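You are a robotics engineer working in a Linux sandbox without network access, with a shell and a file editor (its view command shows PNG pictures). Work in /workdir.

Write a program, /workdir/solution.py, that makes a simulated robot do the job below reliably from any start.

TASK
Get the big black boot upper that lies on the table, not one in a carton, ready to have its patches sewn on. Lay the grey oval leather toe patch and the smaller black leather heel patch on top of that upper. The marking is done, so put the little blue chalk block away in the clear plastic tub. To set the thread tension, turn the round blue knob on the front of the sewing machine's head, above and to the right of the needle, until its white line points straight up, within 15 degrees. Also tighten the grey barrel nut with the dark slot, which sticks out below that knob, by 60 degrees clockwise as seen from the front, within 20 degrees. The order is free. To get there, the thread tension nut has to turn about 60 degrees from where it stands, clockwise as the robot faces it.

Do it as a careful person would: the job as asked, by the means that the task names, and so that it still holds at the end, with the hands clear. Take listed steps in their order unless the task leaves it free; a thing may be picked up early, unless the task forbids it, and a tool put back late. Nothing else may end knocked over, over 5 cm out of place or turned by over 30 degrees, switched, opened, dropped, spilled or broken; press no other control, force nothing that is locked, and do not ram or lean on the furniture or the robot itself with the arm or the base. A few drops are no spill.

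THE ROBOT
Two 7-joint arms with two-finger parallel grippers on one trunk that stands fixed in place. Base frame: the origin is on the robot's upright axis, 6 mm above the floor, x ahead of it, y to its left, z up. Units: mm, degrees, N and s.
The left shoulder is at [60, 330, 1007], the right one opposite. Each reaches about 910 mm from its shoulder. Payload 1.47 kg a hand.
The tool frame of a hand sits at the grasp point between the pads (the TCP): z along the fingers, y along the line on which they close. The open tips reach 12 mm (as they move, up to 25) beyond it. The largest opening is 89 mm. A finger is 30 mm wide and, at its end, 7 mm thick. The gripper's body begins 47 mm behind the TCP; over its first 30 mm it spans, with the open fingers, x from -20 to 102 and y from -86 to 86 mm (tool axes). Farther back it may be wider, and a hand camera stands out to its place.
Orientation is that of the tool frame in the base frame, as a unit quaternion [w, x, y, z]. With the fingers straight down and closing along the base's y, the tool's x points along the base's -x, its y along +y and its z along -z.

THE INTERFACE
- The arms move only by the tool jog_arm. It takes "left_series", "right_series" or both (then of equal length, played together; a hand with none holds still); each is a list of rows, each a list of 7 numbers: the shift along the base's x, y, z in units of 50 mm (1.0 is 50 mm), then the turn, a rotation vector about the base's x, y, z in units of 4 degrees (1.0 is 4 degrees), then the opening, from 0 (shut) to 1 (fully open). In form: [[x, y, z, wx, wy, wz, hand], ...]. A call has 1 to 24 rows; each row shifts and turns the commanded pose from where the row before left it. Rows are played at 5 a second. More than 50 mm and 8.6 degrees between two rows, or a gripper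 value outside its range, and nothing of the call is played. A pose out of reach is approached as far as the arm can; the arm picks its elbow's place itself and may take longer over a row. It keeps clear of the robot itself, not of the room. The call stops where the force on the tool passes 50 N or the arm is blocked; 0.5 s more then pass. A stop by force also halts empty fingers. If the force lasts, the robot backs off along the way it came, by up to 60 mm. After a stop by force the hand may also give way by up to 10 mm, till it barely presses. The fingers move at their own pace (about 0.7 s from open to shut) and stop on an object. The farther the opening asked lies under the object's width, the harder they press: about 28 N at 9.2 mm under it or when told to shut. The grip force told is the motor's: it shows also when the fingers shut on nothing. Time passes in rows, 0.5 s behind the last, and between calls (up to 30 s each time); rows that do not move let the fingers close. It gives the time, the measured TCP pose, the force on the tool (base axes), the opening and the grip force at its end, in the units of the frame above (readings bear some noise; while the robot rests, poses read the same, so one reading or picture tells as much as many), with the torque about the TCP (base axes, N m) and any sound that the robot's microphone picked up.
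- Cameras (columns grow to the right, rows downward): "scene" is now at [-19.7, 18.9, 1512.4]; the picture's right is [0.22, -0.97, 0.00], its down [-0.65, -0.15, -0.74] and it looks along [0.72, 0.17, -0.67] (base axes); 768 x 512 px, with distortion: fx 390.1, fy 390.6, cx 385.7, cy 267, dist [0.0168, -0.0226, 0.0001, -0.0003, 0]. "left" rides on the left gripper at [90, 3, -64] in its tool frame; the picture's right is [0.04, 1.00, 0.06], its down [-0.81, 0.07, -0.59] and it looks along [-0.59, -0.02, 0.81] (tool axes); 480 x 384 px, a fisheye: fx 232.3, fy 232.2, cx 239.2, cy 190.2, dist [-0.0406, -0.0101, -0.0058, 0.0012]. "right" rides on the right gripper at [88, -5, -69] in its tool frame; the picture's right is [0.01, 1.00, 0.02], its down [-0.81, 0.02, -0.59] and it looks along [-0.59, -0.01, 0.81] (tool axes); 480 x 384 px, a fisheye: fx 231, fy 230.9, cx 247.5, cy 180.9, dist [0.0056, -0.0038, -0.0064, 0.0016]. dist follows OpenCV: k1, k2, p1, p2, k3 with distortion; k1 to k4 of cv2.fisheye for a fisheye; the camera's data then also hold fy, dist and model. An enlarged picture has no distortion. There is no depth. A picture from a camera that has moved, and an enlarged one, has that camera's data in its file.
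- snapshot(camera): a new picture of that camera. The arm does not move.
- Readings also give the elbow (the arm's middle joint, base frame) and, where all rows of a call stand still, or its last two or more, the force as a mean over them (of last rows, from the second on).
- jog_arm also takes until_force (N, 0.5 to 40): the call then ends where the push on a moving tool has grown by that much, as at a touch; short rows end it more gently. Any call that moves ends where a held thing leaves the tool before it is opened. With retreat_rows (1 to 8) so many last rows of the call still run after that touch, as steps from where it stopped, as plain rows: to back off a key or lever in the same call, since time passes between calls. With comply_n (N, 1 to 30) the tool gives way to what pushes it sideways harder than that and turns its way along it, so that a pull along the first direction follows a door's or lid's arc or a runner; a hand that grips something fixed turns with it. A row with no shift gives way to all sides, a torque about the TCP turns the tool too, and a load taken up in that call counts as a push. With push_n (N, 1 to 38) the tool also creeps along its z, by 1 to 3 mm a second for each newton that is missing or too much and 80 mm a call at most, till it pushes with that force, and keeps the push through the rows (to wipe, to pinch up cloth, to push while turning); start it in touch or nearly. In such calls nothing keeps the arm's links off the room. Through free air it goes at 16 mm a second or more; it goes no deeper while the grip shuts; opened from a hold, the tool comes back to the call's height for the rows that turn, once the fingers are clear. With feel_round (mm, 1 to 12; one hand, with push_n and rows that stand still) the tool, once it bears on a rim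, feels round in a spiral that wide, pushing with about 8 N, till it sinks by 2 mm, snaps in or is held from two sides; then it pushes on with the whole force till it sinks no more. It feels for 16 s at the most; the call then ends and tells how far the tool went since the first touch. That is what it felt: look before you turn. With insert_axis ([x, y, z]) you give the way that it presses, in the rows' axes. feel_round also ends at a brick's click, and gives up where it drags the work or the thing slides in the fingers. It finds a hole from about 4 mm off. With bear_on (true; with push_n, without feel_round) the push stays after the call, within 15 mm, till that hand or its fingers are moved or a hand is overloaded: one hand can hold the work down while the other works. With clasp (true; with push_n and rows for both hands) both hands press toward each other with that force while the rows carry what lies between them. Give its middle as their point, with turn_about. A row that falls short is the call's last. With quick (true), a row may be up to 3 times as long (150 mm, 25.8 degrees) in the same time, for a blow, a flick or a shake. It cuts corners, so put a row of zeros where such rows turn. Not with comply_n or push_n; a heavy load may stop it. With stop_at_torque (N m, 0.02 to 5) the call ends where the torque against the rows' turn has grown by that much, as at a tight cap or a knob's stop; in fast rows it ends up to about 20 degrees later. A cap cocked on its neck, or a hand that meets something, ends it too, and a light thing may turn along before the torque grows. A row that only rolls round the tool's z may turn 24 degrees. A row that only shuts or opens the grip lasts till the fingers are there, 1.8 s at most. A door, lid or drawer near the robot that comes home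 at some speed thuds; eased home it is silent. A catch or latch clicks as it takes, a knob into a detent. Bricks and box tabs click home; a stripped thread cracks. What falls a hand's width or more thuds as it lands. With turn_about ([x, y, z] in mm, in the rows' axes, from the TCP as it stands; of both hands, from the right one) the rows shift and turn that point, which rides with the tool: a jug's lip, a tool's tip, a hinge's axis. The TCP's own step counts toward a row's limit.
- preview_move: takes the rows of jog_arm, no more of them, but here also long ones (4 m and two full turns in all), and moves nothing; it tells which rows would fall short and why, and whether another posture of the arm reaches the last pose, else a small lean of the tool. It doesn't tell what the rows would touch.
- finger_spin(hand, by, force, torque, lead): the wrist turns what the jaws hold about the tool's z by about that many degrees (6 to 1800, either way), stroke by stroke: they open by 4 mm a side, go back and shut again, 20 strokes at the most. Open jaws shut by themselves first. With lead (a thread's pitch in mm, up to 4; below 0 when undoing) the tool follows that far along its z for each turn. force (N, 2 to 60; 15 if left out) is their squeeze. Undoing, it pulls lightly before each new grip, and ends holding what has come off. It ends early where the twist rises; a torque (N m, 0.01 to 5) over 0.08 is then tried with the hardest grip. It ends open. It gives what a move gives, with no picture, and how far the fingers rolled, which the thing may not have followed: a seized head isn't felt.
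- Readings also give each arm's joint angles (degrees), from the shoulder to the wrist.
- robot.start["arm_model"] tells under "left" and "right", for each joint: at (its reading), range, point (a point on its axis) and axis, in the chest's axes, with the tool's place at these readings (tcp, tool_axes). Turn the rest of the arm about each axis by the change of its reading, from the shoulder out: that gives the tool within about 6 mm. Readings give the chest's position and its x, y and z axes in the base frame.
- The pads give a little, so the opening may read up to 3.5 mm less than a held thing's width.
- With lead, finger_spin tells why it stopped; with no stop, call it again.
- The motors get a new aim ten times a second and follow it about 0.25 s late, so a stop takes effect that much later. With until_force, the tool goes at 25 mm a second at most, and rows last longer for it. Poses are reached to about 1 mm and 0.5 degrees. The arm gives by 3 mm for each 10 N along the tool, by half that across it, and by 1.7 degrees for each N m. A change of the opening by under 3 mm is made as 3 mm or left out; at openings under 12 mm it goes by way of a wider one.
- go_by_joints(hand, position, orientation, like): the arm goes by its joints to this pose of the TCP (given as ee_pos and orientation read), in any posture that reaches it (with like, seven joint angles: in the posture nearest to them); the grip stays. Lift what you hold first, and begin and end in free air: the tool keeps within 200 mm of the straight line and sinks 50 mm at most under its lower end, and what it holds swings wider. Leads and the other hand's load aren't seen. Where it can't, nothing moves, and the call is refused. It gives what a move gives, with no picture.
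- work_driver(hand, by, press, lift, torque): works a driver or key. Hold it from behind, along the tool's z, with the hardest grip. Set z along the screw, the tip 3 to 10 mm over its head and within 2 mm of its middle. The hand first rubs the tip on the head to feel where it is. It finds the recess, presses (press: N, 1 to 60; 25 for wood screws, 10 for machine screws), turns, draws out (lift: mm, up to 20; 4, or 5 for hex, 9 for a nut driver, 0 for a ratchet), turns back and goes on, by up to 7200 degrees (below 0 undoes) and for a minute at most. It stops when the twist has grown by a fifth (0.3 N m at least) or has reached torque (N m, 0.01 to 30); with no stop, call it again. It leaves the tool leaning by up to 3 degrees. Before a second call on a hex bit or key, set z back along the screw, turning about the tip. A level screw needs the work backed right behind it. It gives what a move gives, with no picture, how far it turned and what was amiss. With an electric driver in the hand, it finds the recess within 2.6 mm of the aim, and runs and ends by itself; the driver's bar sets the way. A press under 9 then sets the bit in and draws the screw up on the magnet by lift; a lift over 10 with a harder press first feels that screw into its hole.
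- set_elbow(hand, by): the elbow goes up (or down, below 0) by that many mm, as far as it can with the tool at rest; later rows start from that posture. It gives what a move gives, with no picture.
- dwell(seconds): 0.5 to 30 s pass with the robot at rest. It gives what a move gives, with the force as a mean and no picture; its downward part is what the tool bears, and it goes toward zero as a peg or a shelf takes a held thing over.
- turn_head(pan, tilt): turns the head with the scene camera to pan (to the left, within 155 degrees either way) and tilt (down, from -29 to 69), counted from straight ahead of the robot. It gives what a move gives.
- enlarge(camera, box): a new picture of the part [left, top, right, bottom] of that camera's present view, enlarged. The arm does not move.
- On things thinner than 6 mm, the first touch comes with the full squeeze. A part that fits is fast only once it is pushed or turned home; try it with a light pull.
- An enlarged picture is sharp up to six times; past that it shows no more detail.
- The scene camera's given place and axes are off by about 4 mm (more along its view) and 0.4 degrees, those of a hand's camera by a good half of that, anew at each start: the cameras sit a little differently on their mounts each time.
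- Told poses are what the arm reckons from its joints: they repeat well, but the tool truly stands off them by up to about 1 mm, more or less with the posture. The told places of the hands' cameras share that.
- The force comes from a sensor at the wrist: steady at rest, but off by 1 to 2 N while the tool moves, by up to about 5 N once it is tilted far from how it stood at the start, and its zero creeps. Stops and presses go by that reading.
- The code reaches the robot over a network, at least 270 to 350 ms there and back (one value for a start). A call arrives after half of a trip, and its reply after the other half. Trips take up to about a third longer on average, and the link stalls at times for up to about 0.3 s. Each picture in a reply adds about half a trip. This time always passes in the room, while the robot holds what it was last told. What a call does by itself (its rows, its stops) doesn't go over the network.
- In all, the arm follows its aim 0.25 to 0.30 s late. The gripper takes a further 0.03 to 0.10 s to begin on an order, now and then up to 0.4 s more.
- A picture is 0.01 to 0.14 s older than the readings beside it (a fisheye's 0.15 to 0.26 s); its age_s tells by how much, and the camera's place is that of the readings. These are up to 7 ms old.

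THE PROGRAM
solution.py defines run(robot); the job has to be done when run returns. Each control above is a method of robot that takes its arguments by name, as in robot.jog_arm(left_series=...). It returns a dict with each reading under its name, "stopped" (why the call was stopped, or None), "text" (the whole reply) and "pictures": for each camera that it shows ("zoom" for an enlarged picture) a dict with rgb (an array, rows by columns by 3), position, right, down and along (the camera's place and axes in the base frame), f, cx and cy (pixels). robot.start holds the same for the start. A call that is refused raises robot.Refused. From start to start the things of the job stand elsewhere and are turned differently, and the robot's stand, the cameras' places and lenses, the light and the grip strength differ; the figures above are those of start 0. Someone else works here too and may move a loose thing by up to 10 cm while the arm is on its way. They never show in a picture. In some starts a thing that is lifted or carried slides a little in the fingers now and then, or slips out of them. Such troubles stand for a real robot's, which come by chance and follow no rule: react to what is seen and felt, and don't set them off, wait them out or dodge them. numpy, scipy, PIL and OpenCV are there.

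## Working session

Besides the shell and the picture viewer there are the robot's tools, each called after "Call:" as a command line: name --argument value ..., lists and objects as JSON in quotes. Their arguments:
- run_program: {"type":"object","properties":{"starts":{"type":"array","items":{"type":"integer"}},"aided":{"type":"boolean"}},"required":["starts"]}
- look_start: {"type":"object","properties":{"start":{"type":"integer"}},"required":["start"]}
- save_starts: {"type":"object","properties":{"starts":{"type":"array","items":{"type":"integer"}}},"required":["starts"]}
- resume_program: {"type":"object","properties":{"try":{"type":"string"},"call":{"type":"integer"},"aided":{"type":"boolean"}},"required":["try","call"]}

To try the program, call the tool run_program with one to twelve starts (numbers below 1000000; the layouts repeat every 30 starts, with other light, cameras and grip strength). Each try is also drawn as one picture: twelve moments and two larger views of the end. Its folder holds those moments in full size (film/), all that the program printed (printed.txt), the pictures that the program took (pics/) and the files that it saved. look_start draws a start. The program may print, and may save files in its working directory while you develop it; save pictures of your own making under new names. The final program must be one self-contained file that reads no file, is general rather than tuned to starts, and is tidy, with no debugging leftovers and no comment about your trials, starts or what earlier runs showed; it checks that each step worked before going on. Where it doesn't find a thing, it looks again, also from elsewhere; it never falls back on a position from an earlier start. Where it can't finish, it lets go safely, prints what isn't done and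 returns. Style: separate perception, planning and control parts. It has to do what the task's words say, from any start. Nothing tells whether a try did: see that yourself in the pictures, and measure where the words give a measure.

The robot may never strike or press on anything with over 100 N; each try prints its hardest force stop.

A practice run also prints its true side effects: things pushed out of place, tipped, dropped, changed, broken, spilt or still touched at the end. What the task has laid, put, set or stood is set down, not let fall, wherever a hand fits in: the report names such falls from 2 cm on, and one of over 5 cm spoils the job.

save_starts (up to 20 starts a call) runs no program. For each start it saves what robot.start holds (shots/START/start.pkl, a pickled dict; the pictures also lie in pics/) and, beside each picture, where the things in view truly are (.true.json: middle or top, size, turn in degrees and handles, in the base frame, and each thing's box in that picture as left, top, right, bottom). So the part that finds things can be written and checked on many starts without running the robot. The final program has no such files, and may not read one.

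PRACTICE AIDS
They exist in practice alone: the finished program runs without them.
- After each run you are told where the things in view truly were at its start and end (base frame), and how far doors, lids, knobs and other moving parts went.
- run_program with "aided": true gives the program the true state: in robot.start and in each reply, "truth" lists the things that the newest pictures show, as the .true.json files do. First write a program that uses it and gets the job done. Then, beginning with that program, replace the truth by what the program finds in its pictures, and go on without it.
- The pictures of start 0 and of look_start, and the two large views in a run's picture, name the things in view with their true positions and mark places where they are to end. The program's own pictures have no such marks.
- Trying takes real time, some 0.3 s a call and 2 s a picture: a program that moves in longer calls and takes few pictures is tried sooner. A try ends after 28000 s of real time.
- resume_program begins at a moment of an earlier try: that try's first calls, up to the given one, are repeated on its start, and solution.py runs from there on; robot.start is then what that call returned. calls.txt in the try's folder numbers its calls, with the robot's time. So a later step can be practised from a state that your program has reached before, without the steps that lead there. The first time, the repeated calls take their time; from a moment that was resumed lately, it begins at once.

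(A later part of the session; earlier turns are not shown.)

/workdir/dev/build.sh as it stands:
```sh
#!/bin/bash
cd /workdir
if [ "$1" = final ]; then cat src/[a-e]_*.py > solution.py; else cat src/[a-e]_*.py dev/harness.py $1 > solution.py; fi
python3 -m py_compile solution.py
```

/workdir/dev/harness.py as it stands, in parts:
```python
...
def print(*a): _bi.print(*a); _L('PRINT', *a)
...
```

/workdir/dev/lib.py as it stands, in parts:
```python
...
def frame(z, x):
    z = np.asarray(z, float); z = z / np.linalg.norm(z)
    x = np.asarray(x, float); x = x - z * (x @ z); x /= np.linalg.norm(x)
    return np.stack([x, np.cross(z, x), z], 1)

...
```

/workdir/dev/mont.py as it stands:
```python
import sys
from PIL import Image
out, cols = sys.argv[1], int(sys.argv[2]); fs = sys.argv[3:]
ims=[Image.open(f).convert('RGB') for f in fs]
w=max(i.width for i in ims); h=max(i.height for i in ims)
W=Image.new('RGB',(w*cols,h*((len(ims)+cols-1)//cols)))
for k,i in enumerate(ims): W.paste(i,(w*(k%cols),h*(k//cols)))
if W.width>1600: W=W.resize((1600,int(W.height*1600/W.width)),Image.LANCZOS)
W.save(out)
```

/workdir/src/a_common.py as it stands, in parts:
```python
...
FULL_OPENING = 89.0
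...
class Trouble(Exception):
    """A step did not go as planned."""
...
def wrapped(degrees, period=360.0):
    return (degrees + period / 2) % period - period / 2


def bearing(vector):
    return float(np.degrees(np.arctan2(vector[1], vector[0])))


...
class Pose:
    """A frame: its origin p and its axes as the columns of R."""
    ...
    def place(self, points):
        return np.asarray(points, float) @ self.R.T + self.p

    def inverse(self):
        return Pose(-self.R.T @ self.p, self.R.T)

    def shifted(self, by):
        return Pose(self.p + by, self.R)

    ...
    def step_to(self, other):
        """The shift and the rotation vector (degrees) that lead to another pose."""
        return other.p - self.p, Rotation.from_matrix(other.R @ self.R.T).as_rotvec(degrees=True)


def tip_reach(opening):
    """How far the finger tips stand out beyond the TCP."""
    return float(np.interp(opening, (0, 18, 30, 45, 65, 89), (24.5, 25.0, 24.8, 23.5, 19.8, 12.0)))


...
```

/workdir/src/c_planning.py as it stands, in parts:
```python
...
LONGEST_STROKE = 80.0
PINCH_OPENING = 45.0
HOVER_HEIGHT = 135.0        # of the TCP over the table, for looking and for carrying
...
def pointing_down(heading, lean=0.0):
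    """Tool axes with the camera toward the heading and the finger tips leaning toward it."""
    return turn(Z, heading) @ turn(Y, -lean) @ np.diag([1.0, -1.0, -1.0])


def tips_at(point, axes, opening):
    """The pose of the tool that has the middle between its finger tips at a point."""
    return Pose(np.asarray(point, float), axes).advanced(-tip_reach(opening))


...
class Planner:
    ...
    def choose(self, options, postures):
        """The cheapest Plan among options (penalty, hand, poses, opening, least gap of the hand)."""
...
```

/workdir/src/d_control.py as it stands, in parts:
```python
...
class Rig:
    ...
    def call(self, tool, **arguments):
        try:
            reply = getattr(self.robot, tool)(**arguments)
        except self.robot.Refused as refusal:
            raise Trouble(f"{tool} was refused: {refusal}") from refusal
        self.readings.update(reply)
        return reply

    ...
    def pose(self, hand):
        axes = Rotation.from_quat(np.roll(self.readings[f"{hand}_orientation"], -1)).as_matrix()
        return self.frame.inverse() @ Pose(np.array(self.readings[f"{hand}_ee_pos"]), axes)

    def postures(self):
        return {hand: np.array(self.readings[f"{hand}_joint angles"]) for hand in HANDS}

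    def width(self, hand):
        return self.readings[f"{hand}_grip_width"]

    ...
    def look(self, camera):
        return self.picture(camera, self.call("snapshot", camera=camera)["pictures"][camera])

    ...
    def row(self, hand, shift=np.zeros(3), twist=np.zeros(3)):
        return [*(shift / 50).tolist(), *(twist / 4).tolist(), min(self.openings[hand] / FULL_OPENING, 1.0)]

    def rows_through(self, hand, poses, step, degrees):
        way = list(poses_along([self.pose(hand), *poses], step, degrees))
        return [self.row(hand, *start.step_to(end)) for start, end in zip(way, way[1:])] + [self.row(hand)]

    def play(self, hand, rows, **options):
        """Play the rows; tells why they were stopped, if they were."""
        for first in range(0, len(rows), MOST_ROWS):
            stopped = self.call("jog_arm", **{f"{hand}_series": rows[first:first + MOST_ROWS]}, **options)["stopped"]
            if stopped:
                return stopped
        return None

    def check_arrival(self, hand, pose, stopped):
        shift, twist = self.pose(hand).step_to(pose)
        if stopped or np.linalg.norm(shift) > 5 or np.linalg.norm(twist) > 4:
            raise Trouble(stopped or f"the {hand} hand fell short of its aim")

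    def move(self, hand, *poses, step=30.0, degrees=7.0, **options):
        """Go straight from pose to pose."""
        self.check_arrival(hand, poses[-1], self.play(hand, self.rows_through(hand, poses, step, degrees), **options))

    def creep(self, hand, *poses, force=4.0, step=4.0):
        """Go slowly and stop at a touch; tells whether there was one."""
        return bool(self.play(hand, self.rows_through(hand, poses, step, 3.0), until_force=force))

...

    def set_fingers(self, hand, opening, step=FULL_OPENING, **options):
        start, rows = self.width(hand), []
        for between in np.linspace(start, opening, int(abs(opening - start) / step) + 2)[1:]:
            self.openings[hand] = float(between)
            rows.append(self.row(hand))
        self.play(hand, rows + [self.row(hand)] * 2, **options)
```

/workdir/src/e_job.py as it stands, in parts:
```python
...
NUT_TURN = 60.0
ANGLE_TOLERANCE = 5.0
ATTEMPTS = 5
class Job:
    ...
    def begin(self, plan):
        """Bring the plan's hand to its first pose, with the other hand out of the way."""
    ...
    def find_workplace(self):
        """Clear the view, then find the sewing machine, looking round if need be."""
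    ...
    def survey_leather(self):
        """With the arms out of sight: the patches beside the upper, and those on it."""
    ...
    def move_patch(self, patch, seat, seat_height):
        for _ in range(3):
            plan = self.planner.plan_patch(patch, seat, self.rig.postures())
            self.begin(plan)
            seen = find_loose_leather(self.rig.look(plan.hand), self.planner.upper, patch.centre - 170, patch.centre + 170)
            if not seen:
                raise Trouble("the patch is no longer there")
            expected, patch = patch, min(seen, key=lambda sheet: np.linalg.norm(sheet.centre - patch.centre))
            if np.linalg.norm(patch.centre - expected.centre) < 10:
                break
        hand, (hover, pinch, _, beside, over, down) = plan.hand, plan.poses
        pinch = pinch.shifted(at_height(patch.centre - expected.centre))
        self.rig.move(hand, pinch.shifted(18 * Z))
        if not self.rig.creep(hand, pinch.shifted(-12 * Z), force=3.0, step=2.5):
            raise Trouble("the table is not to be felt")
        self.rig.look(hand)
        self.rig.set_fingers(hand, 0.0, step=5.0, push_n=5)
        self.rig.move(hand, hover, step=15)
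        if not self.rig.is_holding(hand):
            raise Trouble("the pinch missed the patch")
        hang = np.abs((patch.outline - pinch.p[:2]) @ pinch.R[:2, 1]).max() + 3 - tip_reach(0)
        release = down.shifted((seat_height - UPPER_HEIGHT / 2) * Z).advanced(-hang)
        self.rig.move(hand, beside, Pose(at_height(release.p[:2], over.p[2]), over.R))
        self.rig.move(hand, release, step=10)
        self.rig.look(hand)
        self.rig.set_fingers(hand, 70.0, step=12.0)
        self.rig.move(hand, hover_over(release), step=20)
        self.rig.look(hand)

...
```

View /tmp/m.png

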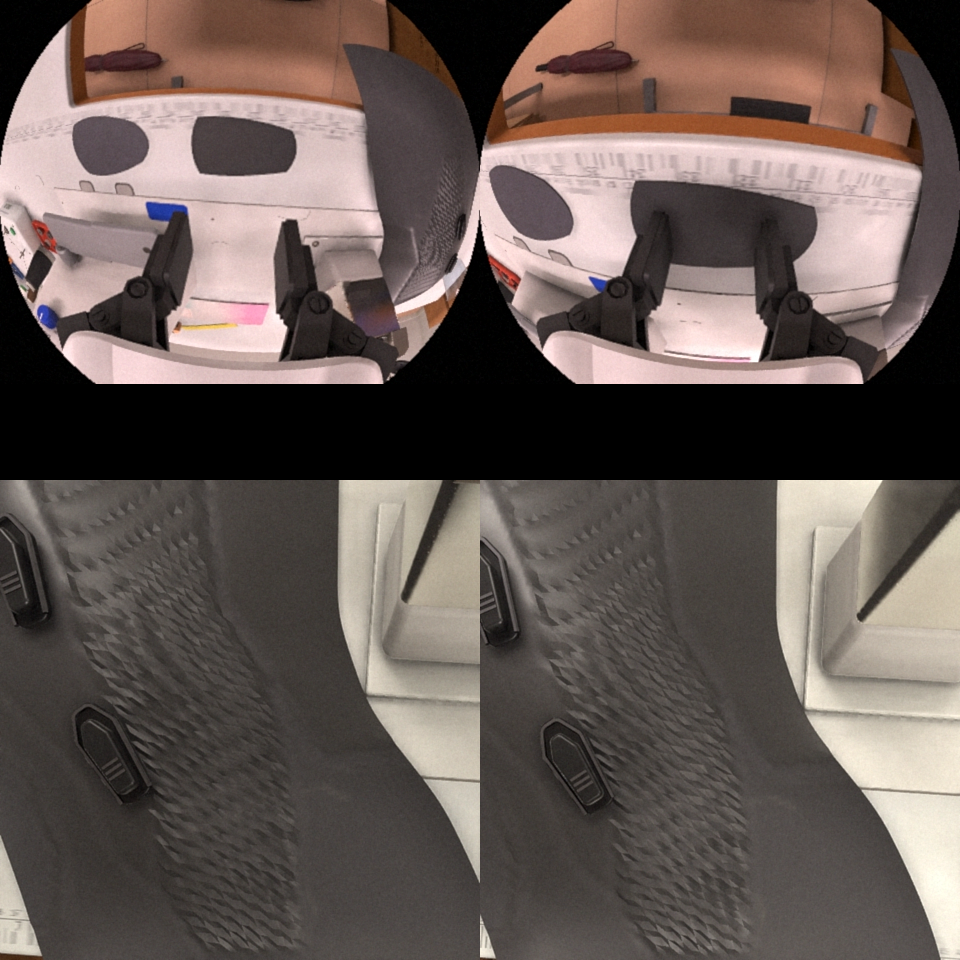

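```bash
cd /workdir && sed -n 33,38p runs/012_start0/calls.txt | cut -c1-250; cat > dev/x2.py <<'EOF'

def truth_patch(rig, hand, name):
    rep = rig.call('snapshot', camera=hand)
    t = [t for t in rep['truth'] if t['name'] == name][0]
    I = rig.frame.inverse(); c = I.place(t['own_corners'])
    return I.place(t['centre']), bearing(c[2] + c[3] - c[0] - c[1]), t
def _run(robot):
    job = Job(robot); rig = job.rig
    job.find_workplace()
    loose, _ = job.survey_leather()
    hand = 'right'
    for name, y in (('black heel patch', -79), ('grey toe patch', -229)):
        hover = Pose(np.array([-100., y, 100]), pointing_down(180))
        job.begin(job.planner.choose([(0, hand, [hover, hover.shifted(-80 * Z)], 45, 0)], rig.postures()))
        for opening, force, wait, step, dy in SET:
            c, h, t = truth_patch(rig, hand, name)
            R = pointing_down(180 + wrapped(h - 90, 180))
            rig.openings[hand] = opening
            p = tips_at(c + dy * Y, R, opening)
            rig.move(hand, p.shifted(8 * Z))
            rig.creep(hand, p.shifted(-10 * Z), force=3.0, step=2.5)
            z0, t0 = rig.pose(hand).p[2], rig.readings['clock']
            rows = [rig.row(hand)] * wait
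            for w in np.linspace(opening, 0, int(opening / step) + 1)[1:]:
                rig.openings[hand] = w; rows.append(rig.row(hand))
            rig.play(hand, rows + [rig.row(hand)] * 2, push_n=force)
            w1, z1, t1 = rig.width(hand), rig.pose(hand).p[2], rig.readings['clock']
            here = rig.pose(hand)
            rig.play(hand, rig.rows_through(hand, [here.shifted(25 * Z)], 10, 5))
            c2, h2, t2 = truth_patch(rig, hand, name)
            print(name[:5], (opening, force, wait, step, dy), 'z %.1f %.1f dt %.1f' % (z0, z1, t1 - t0), 'w', w1, rig.width(hand), 'c', np.round(c2 - c), t2['lies_open'])
            rig.set_fingers(hand, 60, step=15)
SET = [(45, 5, 0, 5, 0), (45, 5, 1, 5, 0), (45, 5, 5, 5, 0), (45, 5, 5, 5, 5), (45, 10, 5, 5, -5), (45, 5, 5, 45, 0), (62, 5, 5, 5, 0), (62, 10, 5, 62, 4), (75, 5, 5, 8, -4), (32, 8, 5, 5, 0)]
EOF
dev/build.sh dev/x2.py
```

```text
33 46.2 s jog_arm
34 49.1 s jog_arm
35 49.4 s snapshot
36 59.8 s jog_arm
37 61.1 s jog_arm
```

Call:
run_program --starts '[0]' --aided true

```text
start 0: the program ran to its end; ended at 318 s after 156 calls; force stops 0; side effects: none; picture: runs/013_start0/film.png
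truly, at the start (base frame, mm): grey toe patch middle [575.0, -267.0, 755.0], its own corners [[546.0, -313.0, 755.0], [612.0, -307.0, 755.0], [593.0, -223.0, 755.0], [548.0, -227.0, 755.0]], 100% lying open; boot upper at the machine middle [693.0, 175.0, 772.0], its own corners [[461.0, 227.0, 700.0], [459.0, -24.0, 714.0], [945.0, 115.0, 759.0], [821.0, 320.0, 755.0]], 93% lying open; black heel patch middle [574.0, -117.0, 755.0], its own corners [[544.0, -161.0, 755.0], [604.0, -161.0, 755.0], [595.0, -74.0, 755.0], [552.0, -74.0, 755.0]], 100% lying open; blue chalk holder middle [563.0, 478.0, 769.0], turned 151.0 degrees; clear tub middle [820.0, 437.0, 794.0], turned -152.0 degrees; blue pre-tension knob middle [665.0, -39.0, 1122.0], turned to -70.0 degrees (shut -90.0, open 90.0); thread tension nut middle [666.0, 8.0, 1051.0], turned to 0.0 degrees (shut -90.0, open 90.0); counter reset key middle [672.0, -260.0, 1114.0], slid to -0.0 (shut 0.0, open 2.0)
truly, at the end (base frame, mm): grey toe patch middle [577.0, -242.0, 767.0], its own corners [[545.0, -279.0, 760.0], [611.0, -278.0, 760.0], [599.0, -204.0, 758.0], [554.0, -205.0, 758.0]], 99% lying open; boot upper at the machine middle [693.0, 175.0, 772.0], its own corners [[461.0, 227.0, 700.0], [459.0, -24.0, 714.0], [945.0, 115.0, 759.0], [821.0, 320.0, 755.0]], 93% lying open; black heel patch middle [566.0, -138.0, 766.0], its own corners [[543.0, -180.0, 757.0], [602.0, -170.0, 757.0], [582.0, -99.0, 757.0], [539.0, -106.0, 758.0]], 98% lying open; blue chalk holder middle [563.0, 478.0, 769.0], turned 151.0 degrees; clear tub middle [820.0, 437.0, 794.0], turned -152.0 degrees; blue pre-tension knob middle [665.0, -39.0, 1122.0], turned to -70.0 degrees (shut -90.0, open 90.0); thread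 tension nut middle [666.0, 8.0, 1051.0], turned to 0.0 degrees (shut -90.0, open 90.0); reverse lever middle [652.0, -265.0, 831.0], turned to -0.0 degrees (shut 0.0, open 14.0); speed dial middle [687.0, -322.0, 930.0], turned to 0.0 degrees (shut -60.0, open 60.0); stitch length dial middle [686.0, -292.0, 1014.0], turned to 0.0 degrees (shut -60.0, open 60.0); knee lifter middle [636.0, -204.0, 554.0], turned to -0.0 degrees (shut 0.0, open 14.0); black bobbin middle [759.0, -451.0, 763.0], turned -95.0 degrees; grey bobbin middle [756.0, -487.0, 763.0], turned -95.0 degrees; red bobbin dish middle [776.0, -488.0, 761.0], turned -95.0 degrees; counter reset key middle [672.0, -260.0, 1114.0], slid to -0.0 (shut 0.0, open 2.0); back-tack key middle [672.0, -296.0, 1114.0], slid to -0.0 (shut 0.0, open 2.0)
truly, parts that move: blue pre-tension knob turns from -90 (shut) to 90 (open) degrees: -70 at the start, -70 to -70 on the way, -70 at the end; thread tension nut turns from -90 (shut) to 90 (open) degrees: 0 at the start, 0 to 0 on the way, 0 at the end; counter reset key slides from 0 (shut) to 2 (open) mm: -0 at the start, -0 to -0 on the way, -0 at the end; power switch turns from -12 (shut) to 12 (open) degrees: 12 at the start, 12 to 12 on the way, 12 at the end; back-tack key slides from 0 (shut) to 2 (open) mm: -0 at the start, -0 to -0 on the way, -0 at the end; handwheel turns from 0 (shut) to 360 (open) degrees: 0 at the start, 0 to 0 on the way, 0 at the end; stitch length dial turns from -60 (shut) to 60 (open) degrees: 0 at the start, 0 to 0 on the way, 0 at the end; speed dial turns from -60 (shut) to 60 (open) degrees: 0 at the start, 0 to 0 on the way, 0 at the end
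black (45, 5, 0, 5, 0) z 23.1 24.0 dt 5.3 w 0.0 0.0 c [0. 0. 0.] 1.0
black (45, 5, 1, 5, 0) z 23.4 26.4 dt 4.9 w 9.4 9.4 c [-1.  0. 19.] 0.45
black (45, 5, 5, 5, 0) z 23.4 25.7 dt 4.2 w 9.8 9.8 c [-1. -1. 19.] 0.4
black (45, 5, 5, 5, 5) z 23.4 25.9 dt 9.2 w 5.9 5.1 c [ 0.  2. 15.] 0.5
black (45, 10, 5, 5, -5) z 23.8 25.0 dt 5.8 w 9.4 9.4 c [-1. -5.  6.] 0.51
black (45, 5, 5, 45, 0) z 23.7 25.8 dt 3.6 w 9.8 9.8 c [-1. -2.  9.] 0.4
black (62, 5, 5, 5, 0) z 21.3 26.1 dt 5.0 w 9.4 9.4 c [ 0.  0. 20.] 0.15
black (62, 10, 5, 62, 4) z 20.6 25.6 dt 4.6 w 3.5 3.1 c [-1.  3. 17.] 0.14
black (75, 5, 5, 8, -4) z 17.5 25.6 dt 5.4 w 9.4 9.4 c [ 1. -4. 23.] 0.2
black (32, 8, 5, 5, 0) z 26.2 26.5 dt 9.3 w 7.4 6.2 c [ 2. -2.  2.] 0.56
grey  (45, 5, 0, 5, 0) z 23.4 23.9 dt 4.0 w 0.0 0.0 c [-0. -2.  0.] 1.0
grey  (45, 5, 1, 5, 0) z 23.3 24.0 dt 5.1 w 0.0 0.0 c [-0. -2.  0.] 1.0
grey  (45, 5, 5, 5, 0) z 23.2 23.8 dt 5.9 w 0.0 0.0 c [ 1. -0.  0.] 1.0
grey  (45, 5, 5, 5, 5) z 23.2 23.9 dt 4.4 w 0.0 0.0 c [1. 1. 0.] 1.0
grey  (45, 10, 5, 5, -5) z 23.2 25.5 dt 10.4 w 8.2 7.0 c [ 0.  0. 15.] 0.56
grey  (45, 5, 5, 45, 0) z 23.4 28.5 dt 3.8 w 3.5 3.5 c [-1.  4. 13.] 0.47
grey  (62, 5, 5, 5, 0) z 20.8 25.9 dt 6.9 w 9.8 9.8 c [ 0.  2. 20.] 0.26
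grey  (62, 10, 5, 62, 4) z 20.4 25.9 dt 3.8 w 8.2 7.4 c [ 0.  3. 16.] 0.31
grey  (75, 5, 5, 8, -4) z 17.8 26.4 dt 4.8 w 9.4 10.5 c [ 1. -3. 25.] 0.17
grey  (32, 8, 5, 5, 0) z 26.7 26.2 dt 4.4 w 9.8 9.4 c [0. 3. 0.] 0.64
```

```bash
cd /workdir && python3 - <<'EOF'
p='src/c_planning.py'; s=open(p).read()
s=s.replace('PINCH_OPENING = 45.0','PINCH_OPENING = 58.0'); open(p,'w').write(s)
p='src/d_control.py'; s=open(p).read()
s=s.replace('''    def set_fingers(self, hand, opening, step=FULL_OPENING, **options):
        start, rows = self.width(hand), []''','''    def set_fingers(self, hand, opening, step=FULL_OPENING, rows_before=0, **options):
        start, rows = self.width(hand), [self.row(hand)] * rows_before'''); open(p,'w').write(s)
p='src/e_job.py'; s=open(p).read()
s=s.replace('step=5.0, push_n=5)','step=5.0, rows_before=5, push_n=10)')
s=s.replace('''hang = np.abs((patch.outline - pinch.p[:2]) @ pinch.R[:2, 1]).max() + 3 - tip_reach(0)''','''hang = np.abs((patch.outline - pinch.p[:2]) @ pinch.R[:2, 1]).max() - PINCH_OPENING / 2 - 5''')
s=s.replace('self.rig.set_fingers(hand, 70.0, step=12.0)','self.rig.set_fingers(hand, 35.0, step=8.0); self.rig.look(hand); self.rig.set_fingers(hand, 55.0, step=8.0); self.rig.look(hand); self.rig.set_fingers(hand, 80.0, step=8.0); self.rig.look(hand)')
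s=s.replace('ANGLE_TOLERANCE = 5.0','ANGLE_TOLERANCE = 8.0')
open(p,'w').write(s)
EOF
dev/build.sh dev/x1.py
```

```text
(no output)
```

Call:
run_program --starts '[0]' --aided true

```text
start 0: the program ran to its end; ended at 64 s after 37 calls; force stops 0; side effects: heel patch is still touched; picture: runs/014_start0/film.png
truly, at the start (base frame, mm): grey toe patch middle [575.0, -267.0, 755.0], its own corners [[546.0, -313.0, 755.0], [612.0, -307.0, 755.0], [593.0, -223.0, 755.0], [548.0, -227.0, 755.0]], 100% lying open; boot upper at the machine middle [693.0, 175.0, 772.0], its own corners [[461.0, 227.0, 700.0], [459.0, -24.0, 714.0], [945.0, 115.0, 759.0], [821.0, 320.0, 755.0]], 93% lying open; black heel patch middle [574.0, -117.0, 755.0], its own corners [[544.0, -161.0, 755.0], [604.0, -161.0, 755.0], [595.0, -74.0, 755.0], [552.0, -74.0, 755.0]], 100% lying open; blue chalk holder middle [563.0, 478.0, 769.0], turned 151.0 degrees; clear tub middle [820.0, 437.0, 794.0], turned -152.0 degrees; blue pre-tension knob middle [665.0, -39.0, 1122.0], turned to -70.0 degrees (shut -90.0, open 90.0); thread tension nut middle [666.0, 8.0, 1051.0], turned to 0.0 degrees (shut -90.0, open 90.0); counter reset key middle [672.0, -260.0, 1114.0], slid to -0.0 (shut 0.0, open 2.0)
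truly, at the end (base frame, mm): grey toe patch middle [575.0, -267.0, 755.0], its own corners [[546.0, -313.0, 755.0], [612.0, -307.0, 755.0], [593.0, -223.0, 755.0], [548.0, -227.0, 755.0]], 100% lying open; boot upper at the machine middle [693.0, 175.0, 772.0], its own corners [[461.0, 227.0, 700.0], [459.0, -24.0, 714.0], [945.0, 115.0, 759.0], [821.0, 320.0, 755.0]], 93% lying open; black heel patch middle [566.0, -116.0, 858.0], its own corners [[536.0, -117.0, 845.0], [596.0, -117.0, 845.0], [587.0, -114.0, 836.0], [544.0, -114.0, 837.0]], 13% lying open; blue chalk holder middle [563.0, 478.0, 769.0], turned 151.0 degrees; blue pre-tension knob middle [665.0, -39.0, 1122.0], turned to -70.0 degrees (shut -90.0, open 90.0); reverse lever middle [652.0, -265.0, 831.0], turned to -0.0 degrees (shut 0.0, open 14.0); speed dial middle [687.0, -322.0, 930.0], turned to 0.0 degrees (shut -60.0, open 60.0); stitch length dial middle [686.0, -292.0, 1014.0], turned to 0.0 degrees (shut -60.0, open 60.0); counter reset key middle [672.0, -260.0, 1114.0], slid to -0.0 (shut 0.0, open 2.0); back-tack key middle [672.0, -296.0, 1114.0], slid to -0.0 (shut 0.0, open 2.0); power switch middle [670.0, -335.0, 1117.0], turned to 12.0 degrees (shut -12.0, open 12.0); boot buckle middle [627.0, 211.0, 806.0], turned -55.0 degrees; knee lifter middle [636.0, -204.0, 554.0], turned to -0.0 degrees (shut 0.0, open 14.0); notebook cover middle [932.0, -152.0, 759.0], turned to -0.0 degrees (shut 0.0, open 178.0); pink tally notebook middle [932.0, -152.0, 757.0], turned -90.0 degrees; black bobbin middle [759.0, -451.0, 763.0], turned -95.0 degrees
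truly, parts that move: blue pre-tension knob turns from -90 (shut) to 90 (open) degrees: -70 at the start, -70 to -70 on the way, -70 at the end; thread tension nut turns from -90 (shut) to 90 (open) degrees: 0 at the start, 0 to 0 on the way, 0 at the end; counter reset key slides from 0 (shut) to 2 (open) mm: -0 at the start, -0 to -0 on the way, -0 at the end; power switch turns from -12 (shut) to 12 (open) degrees: 12 at the start, 12 to 12 on the way, 12 at the end; back-tack key slides from 0 (shut) to 2 (open) mm: -0 at the start, -0 to -0 on the way, -0 at the end; handwheel turns from 0 (shut) to 360 (open) degrees: 0 at the start, 0 to 0 on the way, 0 at the end; stitch length dial turns from -60 (shut) to 60 (open) degrees: 0 at the start, 0 to 0 on the way, 0 at the end; roller foot turns from 0 (shut) to 360 (open) degrees: -0 at the start, -0 to -0 on the way, -0 at the end
EXC ptions))
    ~~~~~~~~~~~~~~~~~~^^^^^^^^^^^^^^^^^^^^^^^^^^^^^^^^^^^^^^^^^^^^^^^^^^^^^^^^^^^^^^^^^^^^^^^^^^^^^^^^^^^^^^^^^^^^
  File "solution.py", line 970, in check_arrival
    raise Trouble(stopped or f"the {hand} hand fell short of its aim")
<run_path>.Trouble: the left hand fell short of its aim
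```

```bash
cd /workdir && cut -c1-330 runs/014_start0/log.txt | sed -n '/^32 /,/Traceback/p'
```

```text
32 snapshot {'camera': 'left'}
  > find_loose_leather [Sheet([-99.8 -83.7] h90 a5298), Sheet([-101.2 -219.2] h-55 a4012)] (0.1s) 
33 t=48 jog l [-99.9 -84.4  38.7] F [-0.2, -0.5, -0.3] w 58.1 q [  42   55    0   62    0   63 -139]  
34 t=51 jog l [-100.   -83.8   20.5] F [-0.5, 0.0, 1.0] w 58.1 q [  42   56    0   64    0   60 -138] {'until_force': 3.0} stopped in row 10 (left hand): the force on the tool changed by as much as was asked; the commanded pose now lies on the row's line, as far along as the tool got
     TRUE black heel patch [-98.6 -78.4  -2. ] {'lies_open': 1.0} [[-128, -121, -2], [-69, -122, -2], [-76, -35, -2], [-120, -35, -2]]
35 snapshot {'camera': 'left'}
36 t=61 jog l [-97.5 -85.6  24.2] F [0.0, -1.0, 9.9] w 7.0 q [  41   56    0   63    0   60 -138] {'push_n': 10} 
     TRUE black heel patch [-95.6 -82.4   6. ] {'lies_open': 0.53} [[-126, -98, -2], [-67, -101, -2], [-73, -62, -2], [-117, -61, -2]]
37 t=64 jog l [-108.1  -77.2  125.3] F [-0.3, -0.1, -0.2] w 3.1 q [  41   47    1   62   -1   72 -138]  
     TRUE black heel patch [-106.6  -76.3  101. ] {'lies_open': 0.13} [[-137, -77, 88], [-77, -78, 88], [-86, -74, 79], [-129, -74, 80]]
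  ! move_patch TROUBLE the left hand fell short of its aim
Traceback (most recent call last):
```

```bash
cd /workdir && python3 - <<'EOF'
p='src/d_control.py'; s=open(p).read()
a=s.index('    def check_arrival'); b=s.index('    def creep')
s=s[:a]+'''    def is_at(self, hand, pose, within):
        """Whether the hand is within so many mm and degrees of a pose."""
        return np.linalg.norm(self.pose(hand).step_to(pose), axis=1).max() < within

    def check_arrival(self, hand, pose, stopped):
        if stopped or not self.is_at(hand, pose, 5):
            raise Trouble(stopped or f"the {hand} hand fell short of its aim")

    def move(self, hand, *poses, step=30.0, degrees=7.0):
        """Go straight from pose to pose."""
        stopped = self.play(hand, self.rows_through(hand, poses, step, degrees))
        if not stopped and not self.is_at(hand, poses[-1], 2) and self.is_at(hand, poses[-1], 25):
            stopped = self.play(hand, self.rows_through(hand, poses[-1:], step, degrees))
        self.check_arrival(hand, poses[-1], stopped)

'''+s[b:]
open(p,'w').write(s)
EOF
dev/build.sh dev/x1.py
```

```text
(no output)
```

Call:
run_program --starts '[0]' --aided true

```text
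start 0: the program ran to its end; ended at 219 s after 136 calls; force stops 0; side effects: none; picture: runs/015_start0/film.png
truly, at the start (base frame, mm): grey toe patch middle [575.0, -267.0, 755.0], its own corners [[546.0, -313.0, 755.0], [612.0, -307.0, 755.0], [593.0, -223.0, 755.0], [548.0, -227.0, 755.0]], 100% lying open; boot upper at the machine middle [693.0, 175.0, 772.0], its own corners [[461.0, 227.0, 700.0], [459.0, -24.0, 714.0], [945.0, 115.0, 759.0], [821.0, 320.0, 755.0]], 93% lying open; black heel patch middle [574.0, -117.0, 755.0], its own corners [[544.0, -161.0, 755.0], [604.0, -161.0, 755.0], [595.0, -74.0, 755.0], [552.0, -74.0, 755.0]], 100% lying open; blue chalk holder middle [563.0, 478.0, 769.0], turned 151.0 degrees; clear tub middle [820.0, 437.0, 794.0], turned -152.0 degrees; blue pre-tension knob middle [665.0, -39.0, 1122.0], turned to -70.0 degrees (shut -90.0, open 90.0); thread tension nut middle [666.0, 8.0, 1051.0], turned to 0.0 degrees (shut -90.0, open 90.0); counter reset key middle [672.0, -260.0, 1114.0], slid to -0.0 (shut 0.0, open 2.0)
truly, at the end (base frame, mm): grey toe patch middle [615.0, 116.0, 784.0], its own corners [[606.0, 64.0, 777.0], [664.0, 96.0, 777.0], [615.0, 164.0, 791.0], [576.0, 143.0, 785.0]], 100% lying open; boot upper at the machine middle [690.0, 178.0, 771.0], its own corners [[458.0, 234.0, 700.0], [458.0, -17.0, 706.0], [942.0, 116.0, 756.0], [820.0, 323.0, 755.0]], 92% lying open; black heel patch middle [688.0, 140.0, 790.0], its own corners [[677.0, 98.0, 767.0], [730.0, 125.0, 771.0], [690.0, 185.0, 801.0], [651.0, 166.0, 795.0]], 91% lying open; blue chalk holder middle [553.0, 426.0, 769.0], turned 152.0 degrees; clear tub middle [820.0, 437.0, 794.0], turned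 -152.0 degrees; blue pre-tension knob middle [665.0, -39.0, 1122.0], turned to -70.0 degrees (shut -90.0, open 90.0); thread tension nut middle [666.0, 8.0, 1051.0], turned to 0.0 degrees (shut -90.0, open 90.0); boot buckle middle [705.0, 261.0, 814.0], turned -72.0 degrees; boot buckle middle [625.0, 214.0, 804.0], turned -56.0 degrees; roller foot middle [717.0, 83.0, 951.0], turned to -0.0 degrees (shut 0.0, open 360.0)
truly, parts that move: blue pre-tension knob turns from -90 (shut) to 90 (open) degrees: -70 at the start, -70 to -70 on the way, -70 at the end; thread tension nut turns from -90 (shut) to 90 (open) degrees: 0 at the start, 0 to 0 on the way, 0 at the end; counter reset key slides from 0 (shut) to 2 (open) mm: -0 at the start, -0 to -0 on the way, -0 at the end; power switch turns from -12 (shut) to 12 (open) degrees: 12 at the start, 12 to 12 on the way, 12 at the end; back-tack key slides from 0 (shut) to 2 (open) mm: -0 at the start, -0 to -0 on the way, -0 at the end; handwheel turns from 0 (shut) to 360 (open) degrees: 0 at the start, 0 to 0 on the way, 0 at the end; stitch length dial turns from -60 (shut) to 60 (open) degrees: 0 at the start, 0 to 0 on the way, 0 at the end; roller foot turns from 0 (shut) to 360 (open) degrees: -0 at the start, -0 to -0 on the way, -0 at the end
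solution.py:305: RuntimeWarning: overflow encountered in multiply
  return cv2.distanceTransform(np.uint8(~mask), cv2.DIST_L2, 5) * self.step <= by
EXC elf.lower_chalk(*self.pick_chalk(chalk))
                      ~~~~~~~~~~~~~~~^^^^^^^
  File "solution.py", line 1293, in g
    try: r = f(*a, **k)
             ~^^^^^^^^^
  File "solution.py", line 1228, in pick_chalk
    raise Trouble("the chalk has moved")
<run_path>.Trouble: the chalk has moved
```

```bash
cd /workdir && sed 's/the force on the tool changed.*//' runs/015_start0/log.txt | cut -c1-200 | sed -n '/^36 /,/Traceback/p' | grep -v -e ' go_ ' -e route -e enlarge -e snapshot; ls runs/015_start0/pics | grep png | tr '\n' ' '
```

```text
36 t=64 jog l [-97.  -85.6  24.2] F [0.4, -0.9, 9.8] w 6.6 q [  40   56    2   63   -3   60 -137] {'push_n': 10} 
     TRUE black heel patch [-95.6 -82.4   6.1] {'lies_open': 0.54} [[-126, -98, -2], [-67, -101, -2], [-73, -63, -2], [-117, -61, -2]]
37 t=66 jog l [-107.7  -77.2  126. ] F [-0.6, -0.4, -0.2] w 3.1 q [  39   48    4   60   -3   73 -137]  
     TRUE black heel patch [-107.6  -75.3  102.1] {'lies_open': 0.13} [[-137, -77, 89], [-78, -77, 88], [-87, -73, 79], [-130, -73, 81]]
38 t=68 jog l [-105.1  -78.6  134.9] F [-0.7, -0.3, -0.7] w 3.1 q [  39   48    4   60   -3   73 -137]  
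     TRUE black heel patch [-104.6  -77.3  111.1] {'lies_open': 0.14} [[-134, -79, 98], [-75, -79, 98], [-84, -75, 88], [-127, -75, 89]]
39 t=72 jog l [ -4.3 188.8 134.5] F [-0.5, -0.2, 0.2] w 3.1 q [  34   23  -16  110  -28   26 -119]  
     TRUE black heel patch [  8.4 193.8 113.1] {'lies_open': 0.14} [[-10, 187, 87], [39, 202, 117], [35, 204, 105], [-1, 193, 83]]
40 t=73 jog l [ -6.7 189.4 135.3] F [-0.4, -0.1, -0.3] w 3.1 q [  33   23  -15  110  -28   26 -120]  
     TRUE black heel patch [  5.4 193.9 114.1] {'lies_open': 0.13} [[-13, 187, 88], [37, 202, 118], [32, 205, 105], [-4, 193, 84]]
41 t=75 jog l [ -7.  190.5  72.4] F [-0.1, -0.9, 1.0] w 3.1 q [  34   30  -17  111  -31   18 -114]  
     TRUE boot upper at the machine [ 20.6 217.8  12.1] {'lies_open': 0.93} 
     TRUE black heel patch [  5.4 194.9  51.1] {'lies_open': 0.15} [[-13, 188, 25], [36, 203, 55], [32, 206, 42], [-6, 199, 23]]
43 t=79 jog l [ -7.2 190.7  72.6] F [-0.2, -0.7, 0.3] w 34.7 q [  34   30  -17  111  -31   19 -114]  
     TRUE boot upper at the machine [ 20.6 216.8  13.1] {'lies_open': 0.92} 
     TRUE black heel patch [  5.4 191.9  58.1] {'lies_open': 0.45} [[-12, 170, 31], [41, 184, 54], [26, 220, 54], [-7, 198, 33]]
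45 t=81 jog l [ -7.2 190.9  71.7] F [-0.3, -0.4, 0.0] w 55.0 q [  34   30  -17  111  -31   18 -114]  
     TRUE boot upper at the machine [ 20.6 216.8  14.1] {'lies_open': 0.92} 
     TRUE black heel patch [ 17.3 180.8  34.1] {'lies_open': 0.93} [[6, 139, 12], [59, 164, 15], [20, 226, 45], [-19, 207, 39]]
47 t=84 jog l [ -7.3 190.9  71.8] F [-0.4, -0.5, -0.2] w 80.3 q [  34   30  -17  111  -31   18 -114]  
49 t=86 jog l [-41.4 179.8 135.5] F [-0.5, -0.5, -0.2] w 80.3 q [  36   18  -16  116  -32   26 -114]  
  > move_patch None (3.0s) 
59 t=104 jog l [-142.   160.9  189.9] F [-0.3, -0.2, -0.4] w 88.9 q [  37   12    4  112  133  -34 -105]  
60 t=105 jog l [-142.9  159.5  189.8] F [-0.5, -0.2, -0.5] w 88.9 q [  38   12    4  113  132  -35 -103]  
63 t=108 jog l [-143.2  209.7  190.6] F [-0.3, -0.1, -0.2] w 88.9 q [  32    6    2  119  134  -30 -109]  
66 t=111 jog l [-142.9  260.5  190.2] F [-0.4, 0.0, -0.4] w 88.9 q [  26    2    1  123  139  -26 -120]  
  > find_loose_leather [Sheet([-105.5 -230.9] h-85 a6489)] (0.4s) 
  > survey_leather [[Sheet([-105.5 -230.9] h-85 a6489)], []] (0.4s) 
  > plan_patch Plan(right q[ -40.   19.   50.  114.  -18.   55. -155.] Pose([-105.5 -230.9  135. ] z[ 0.  0. -1.] x[-0.99  0.12  0.  ]) .. Pose([-64.  162.5  59.1] z[ 0.17  0.05 -0.98] x[-0.94 -0.28 -
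77 t=130 jog r [-104.8 -230.5  135.2] F [-0.2, -0.1, -0.1] w 58.1 q [ -39   19   49  113  -17   55 -154]  
  > find_loose_leather [Sheet([-100.1 -232.1] h-84 a6537)] (0.1s) 
79 t=132 jog r [-100.4 -231.7   38.1] F [-0.8, 0.1, 0.0] w 58.1 q [ -33   30   41  116  -28   44 -148]  
80 t=135 jog r [-100.3 -231.9   21.2] F [-0.1, 0.5, 0.5] w 58.1 q [ -31   32   40  116  -30   42 -146] {'until_force': 3.0} stopped in row 9 (right hand): 
82 t=142 jog r [ -97.3 -231.4   25.5] F [-1.2, 0.0, 11.3] w 9.0 q [ -32   32   40  116  -30   42 -147] {'push_n': 10} 
     TRUE grey toe patch [ -95.7 -229.4    6.1] {'lies_open': 0.55} [[-122, -247, -2], [-56, -244, -1], [-80, -208, -2], [-125, -211, -2]]
83 t=145 jog r [-108.1 -231.   128.8] F [-0.5, 0.2, -0.4] w 8.6 q [ -39   19   49  115  -17   54 -155]  
     TRUE grey toe patch [-106.7 -231.3  103.1] {'lies_open': 0.2} [[-130, -232, 86], [-70, -252, 102], [-94, -228, 79], [-137, -220, 90]]
84 t=146 jog r [-106.3 -230.4  135.4] F [-0.2, -0.1, -0.2] w 8.6 q [ -39   18   49  114  -17   55 -155]  
     TRUE grey toe patch [-104.7 -231.3  110.1] {'lies_open': 0.22} [[-128, -232, 92], [-68, -252, 109], [-92, -227, 86], [-135, -220, 96]]
85 t=151 jog r [-64.1 160.9 134.5] F [-0.4, 0.2, -0.4] w 8.6 q [  18   53   41   63  -40   67 -139]  
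     TRUE grey toe patch [-58.8 162.3 110.1] {'lies_open': 0.23} [[-75, 152, 88], [-16, 159, 116], [-45, 171, 88], [-89, 162, 91]]
86 t=152 jog r [-67.6 160.9 135.4] F [-0.4, -0.1, -0.2] w 8.6 q [  18   52   42   64  -40   67 -139]  
     TRUE grey toe patch [-61.8 162.4 111.1] {'lies_open': 0.21} [[-79, 152, 89], [-20, 159, 117], [-49, 171, 89], [-92, 162, 92]]
87 t=154 jog r [-68.  161.6  82.6] F [-0.3, 0.2, 0.2] w 8.6 q [  17   55   40   68  -42   60 -137]  
     TRUE grey toe patch [-62.8 163.4  58.1] {'lies_open': 0.23} [[-79, 153, 36], [-20, 160, 65], [-49, 173, 36], [-92, 162, 40]]
     TRUE boot upper at the machine [ 20.6 216.8  13.1] {'lies_open': 0.92} 
     TRUE grey toe patch [-62.8 163.4  58.1] {'lies_open': 0.22} [[-79, 153, 36], [-20, 160, 65], [-49, 172, 36], [-92, 163, 40]]
89 t=157 jog r [-68.2 161.9  82.4] F [-0.2, 0.2, -0.2] w 35.1 q [  18   55   40   68  -42   60 -137]  
     TRUE grey toe patch [-62.8 163.4  58.1] {'lies_open': 0.61} [[-73, 131, 40], [-17, 155, 66], [-52, 183, 37], [-96, 172, 39]]
     TRUE boot upper at the machine [ 20.6 216.8  14.1] {'lies_open': 0.92} 
91 t=160 jog r [-68.2 161.9  82.4] F [-0.2, 0.1, -0.4] w 55.0 q [  18   55   40   68  -42   60 -137]  
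     TRUE grey toe patch [-55.9 155.3  27.1] {'lies_open': 1.0} [[-65, 103, 20], [-7, 135, 20], [-56, 203, 34], [-95, 183, 28]]
     TRUE boot upper at the machine [ 19.6 216.8  14.1] {'lies_open': 0.92} 
     TRUE black heel patch [ 17.3 178.8  33.1] {'lies_open': 0.91} [[6, 137, 10], [59, 163, 14], [20, 224, 44], [-20, 205, 38]]
93 t=163 jog r [-68.2 161.9  82.4] F [-0.2, 0.3, -0.4] w 80.0 q [  18   55   40   68  -42   60 -137]  
95 t=165 jog r [-76.8 159.1 134.9] F [-0.4, 0.0, -0.3] w 80.0 q [  17   50   42   68  -39   65 -138]  
  > move_patch None (2.8s) 
107 t=185 jog l [-141.   159.3  190.9] F [-0.3, 0.0, -0.1] w 88.9 q [  37   12    4  112  133  -35 -104]  
108 t=186 jog l [-143.3  160.1  189.2] F [-0.2, -0.1, 0.2] w 88.9 q [  37   12    4  113  132  -34 -103]  
109 t=187 jog l [-143.4  160.   190.5] F [-0.1, -0.6, -0.5] w 88.9 q [  36   11    4  113  134  -34 -106]  
112 t=190 jog l [-141.8  210.9  190.5] F [-0.6, -0.2, -0.2] w 88.9 q [  32    6    3  119  134  -30 -109]  
115 t=192 jog l [-142.9  259.8  189.6] F [-0.3, -0.6, -0.3] w 88.9 q [  26    2    1  123  140  -26 -121]  
  > find_loose_leather [] (0.4s) 
  > survey_leather [[], []] (0.4s) 
  > plan_overview Plan(left q[-16. -12.   0. 125.  19.  31. -29.] Pose([-80. 500. 330.] z[ 0.62  0.   -0.79] x[0.79 0.   0.62]) .. Pose([-80. 500. 330.] z[ 0.62  0.   -0.79] x[0.79 0.   0.62])) (0.1s)
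126 t=210 jog l [-79.9 499.4 329.9] F [-0.2, -0.1, 0.0] w 88.9 q [-15 -12  -1 125  18  31 -28]  
  > find_chalk Chalk([-107.3  519.5   13.3] h-28 [26.6 16.  26.6]) (0.2s) 
  > find_tub Tub([152.3 475.2] 0.999) (0.6s) {'tub': np.float32(0.92550987)}
  > find_chalk Chalk([-108.2  518.2   14.2] h-29 [28.4 17.1 28.4]) (0.1s) 
  > sight_chalk Chalk([-108.2  518.2   14.2] h-29 [28.4 17.1 28.4]) (0.2s) 
  > find_tub Tub([148.4 474.4] 1.024) (0.3s) {'tub': np.float32(0.9528122)}
  > sight_tub Tub([148.4 474.4] 1.024) (0.3s) 
  > survey_chalk Chalk([-108.2  518.2   14.2] h-29 [28.4 17.1 28.4]) (1.3s) 
  > plan_chalk_grip Plan(left q[-17.  14.   0. 112.   0.  54. -45.] Pose([-108.2  518.2  135. ] z[ 0.  0. -1.] x[ 0.87 -0.49  0.  ]) .. Pose([-108.2  518.2   39.2] z[ 0.  0. -1.] x[ 0.87 -0.49  0.  ])
133 t=216 jog l [-108.7  517.9  135. ] F [-0.5, 0.0, -0.2] w 41.0 q [-15  14  -2 112   0  54 -46]  
134 t=218 jog l [-108.3  518.1   84.6] F [-0.4, -0.1, -0.2] w 41.0 q [-15  19  -2 115   1  46 -46]  
     TRUE blue chalk holder [-115.6  465.8   12.1] {'yaw': 152.0, 'tilt': 0} 
  > find_chalk Chalk([-116.3  465.7   14.2] h158 [28.4 17.2 28.4]) (0.1s) 
  > sight_chalk Chalk([-116.3  465.7   14.2] h158 [28.4 17.2 28.4]) (0.2s) 
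  ! pick_chalk TROUBLE the chalk has moved
  ! put_chalk_away TROUBLE the chalk has moved
Traceback (most recent call last):
000_left.png 000_right.png 000_scene.png 010_scene.png 011_zoom.png 012_scene.png 013_zoom.png 014_scene.png 015_zoom.png 024_left.png 025_zoom.png 027_left.png 028_zoom.png 031_left.png 032_zoom.png 039_left.png 043_left.png 052_left.png 055_left.png 057_left.png 060_left.png 062_left.png 066_scene.png 067_zoom.png 075_left.png 076_zoom.png 079_left.png 080_zoom.png 082_left.png 083_zoom.png 089_scene.png 090_zoom.png 095_right.png 099_right.png 108_right.png 110_right.png 113_right.png 115_right.png 117_right.png 123_scene.png 124_zoom.png 133_left.png 134_zoom.png 136_left.png 137_zoom.png 139_left.png 140_zoom.png 146_scene.png 147_zoom.png 151_left.png 152_left.png 153_zoom.png 154_left.png 155_zoom.png 160_left.png 161_zoom.png 
```

```bash
cd /workdir && python3 dev/mont.py /tmp/m.png 3 runs/015_start0/pics/{015_zoom,067_zoom,124_zoom,028_zoom,080_zoom,137_zoom,062_left,108_right,117_right}.png
```

```text
(no output)
```

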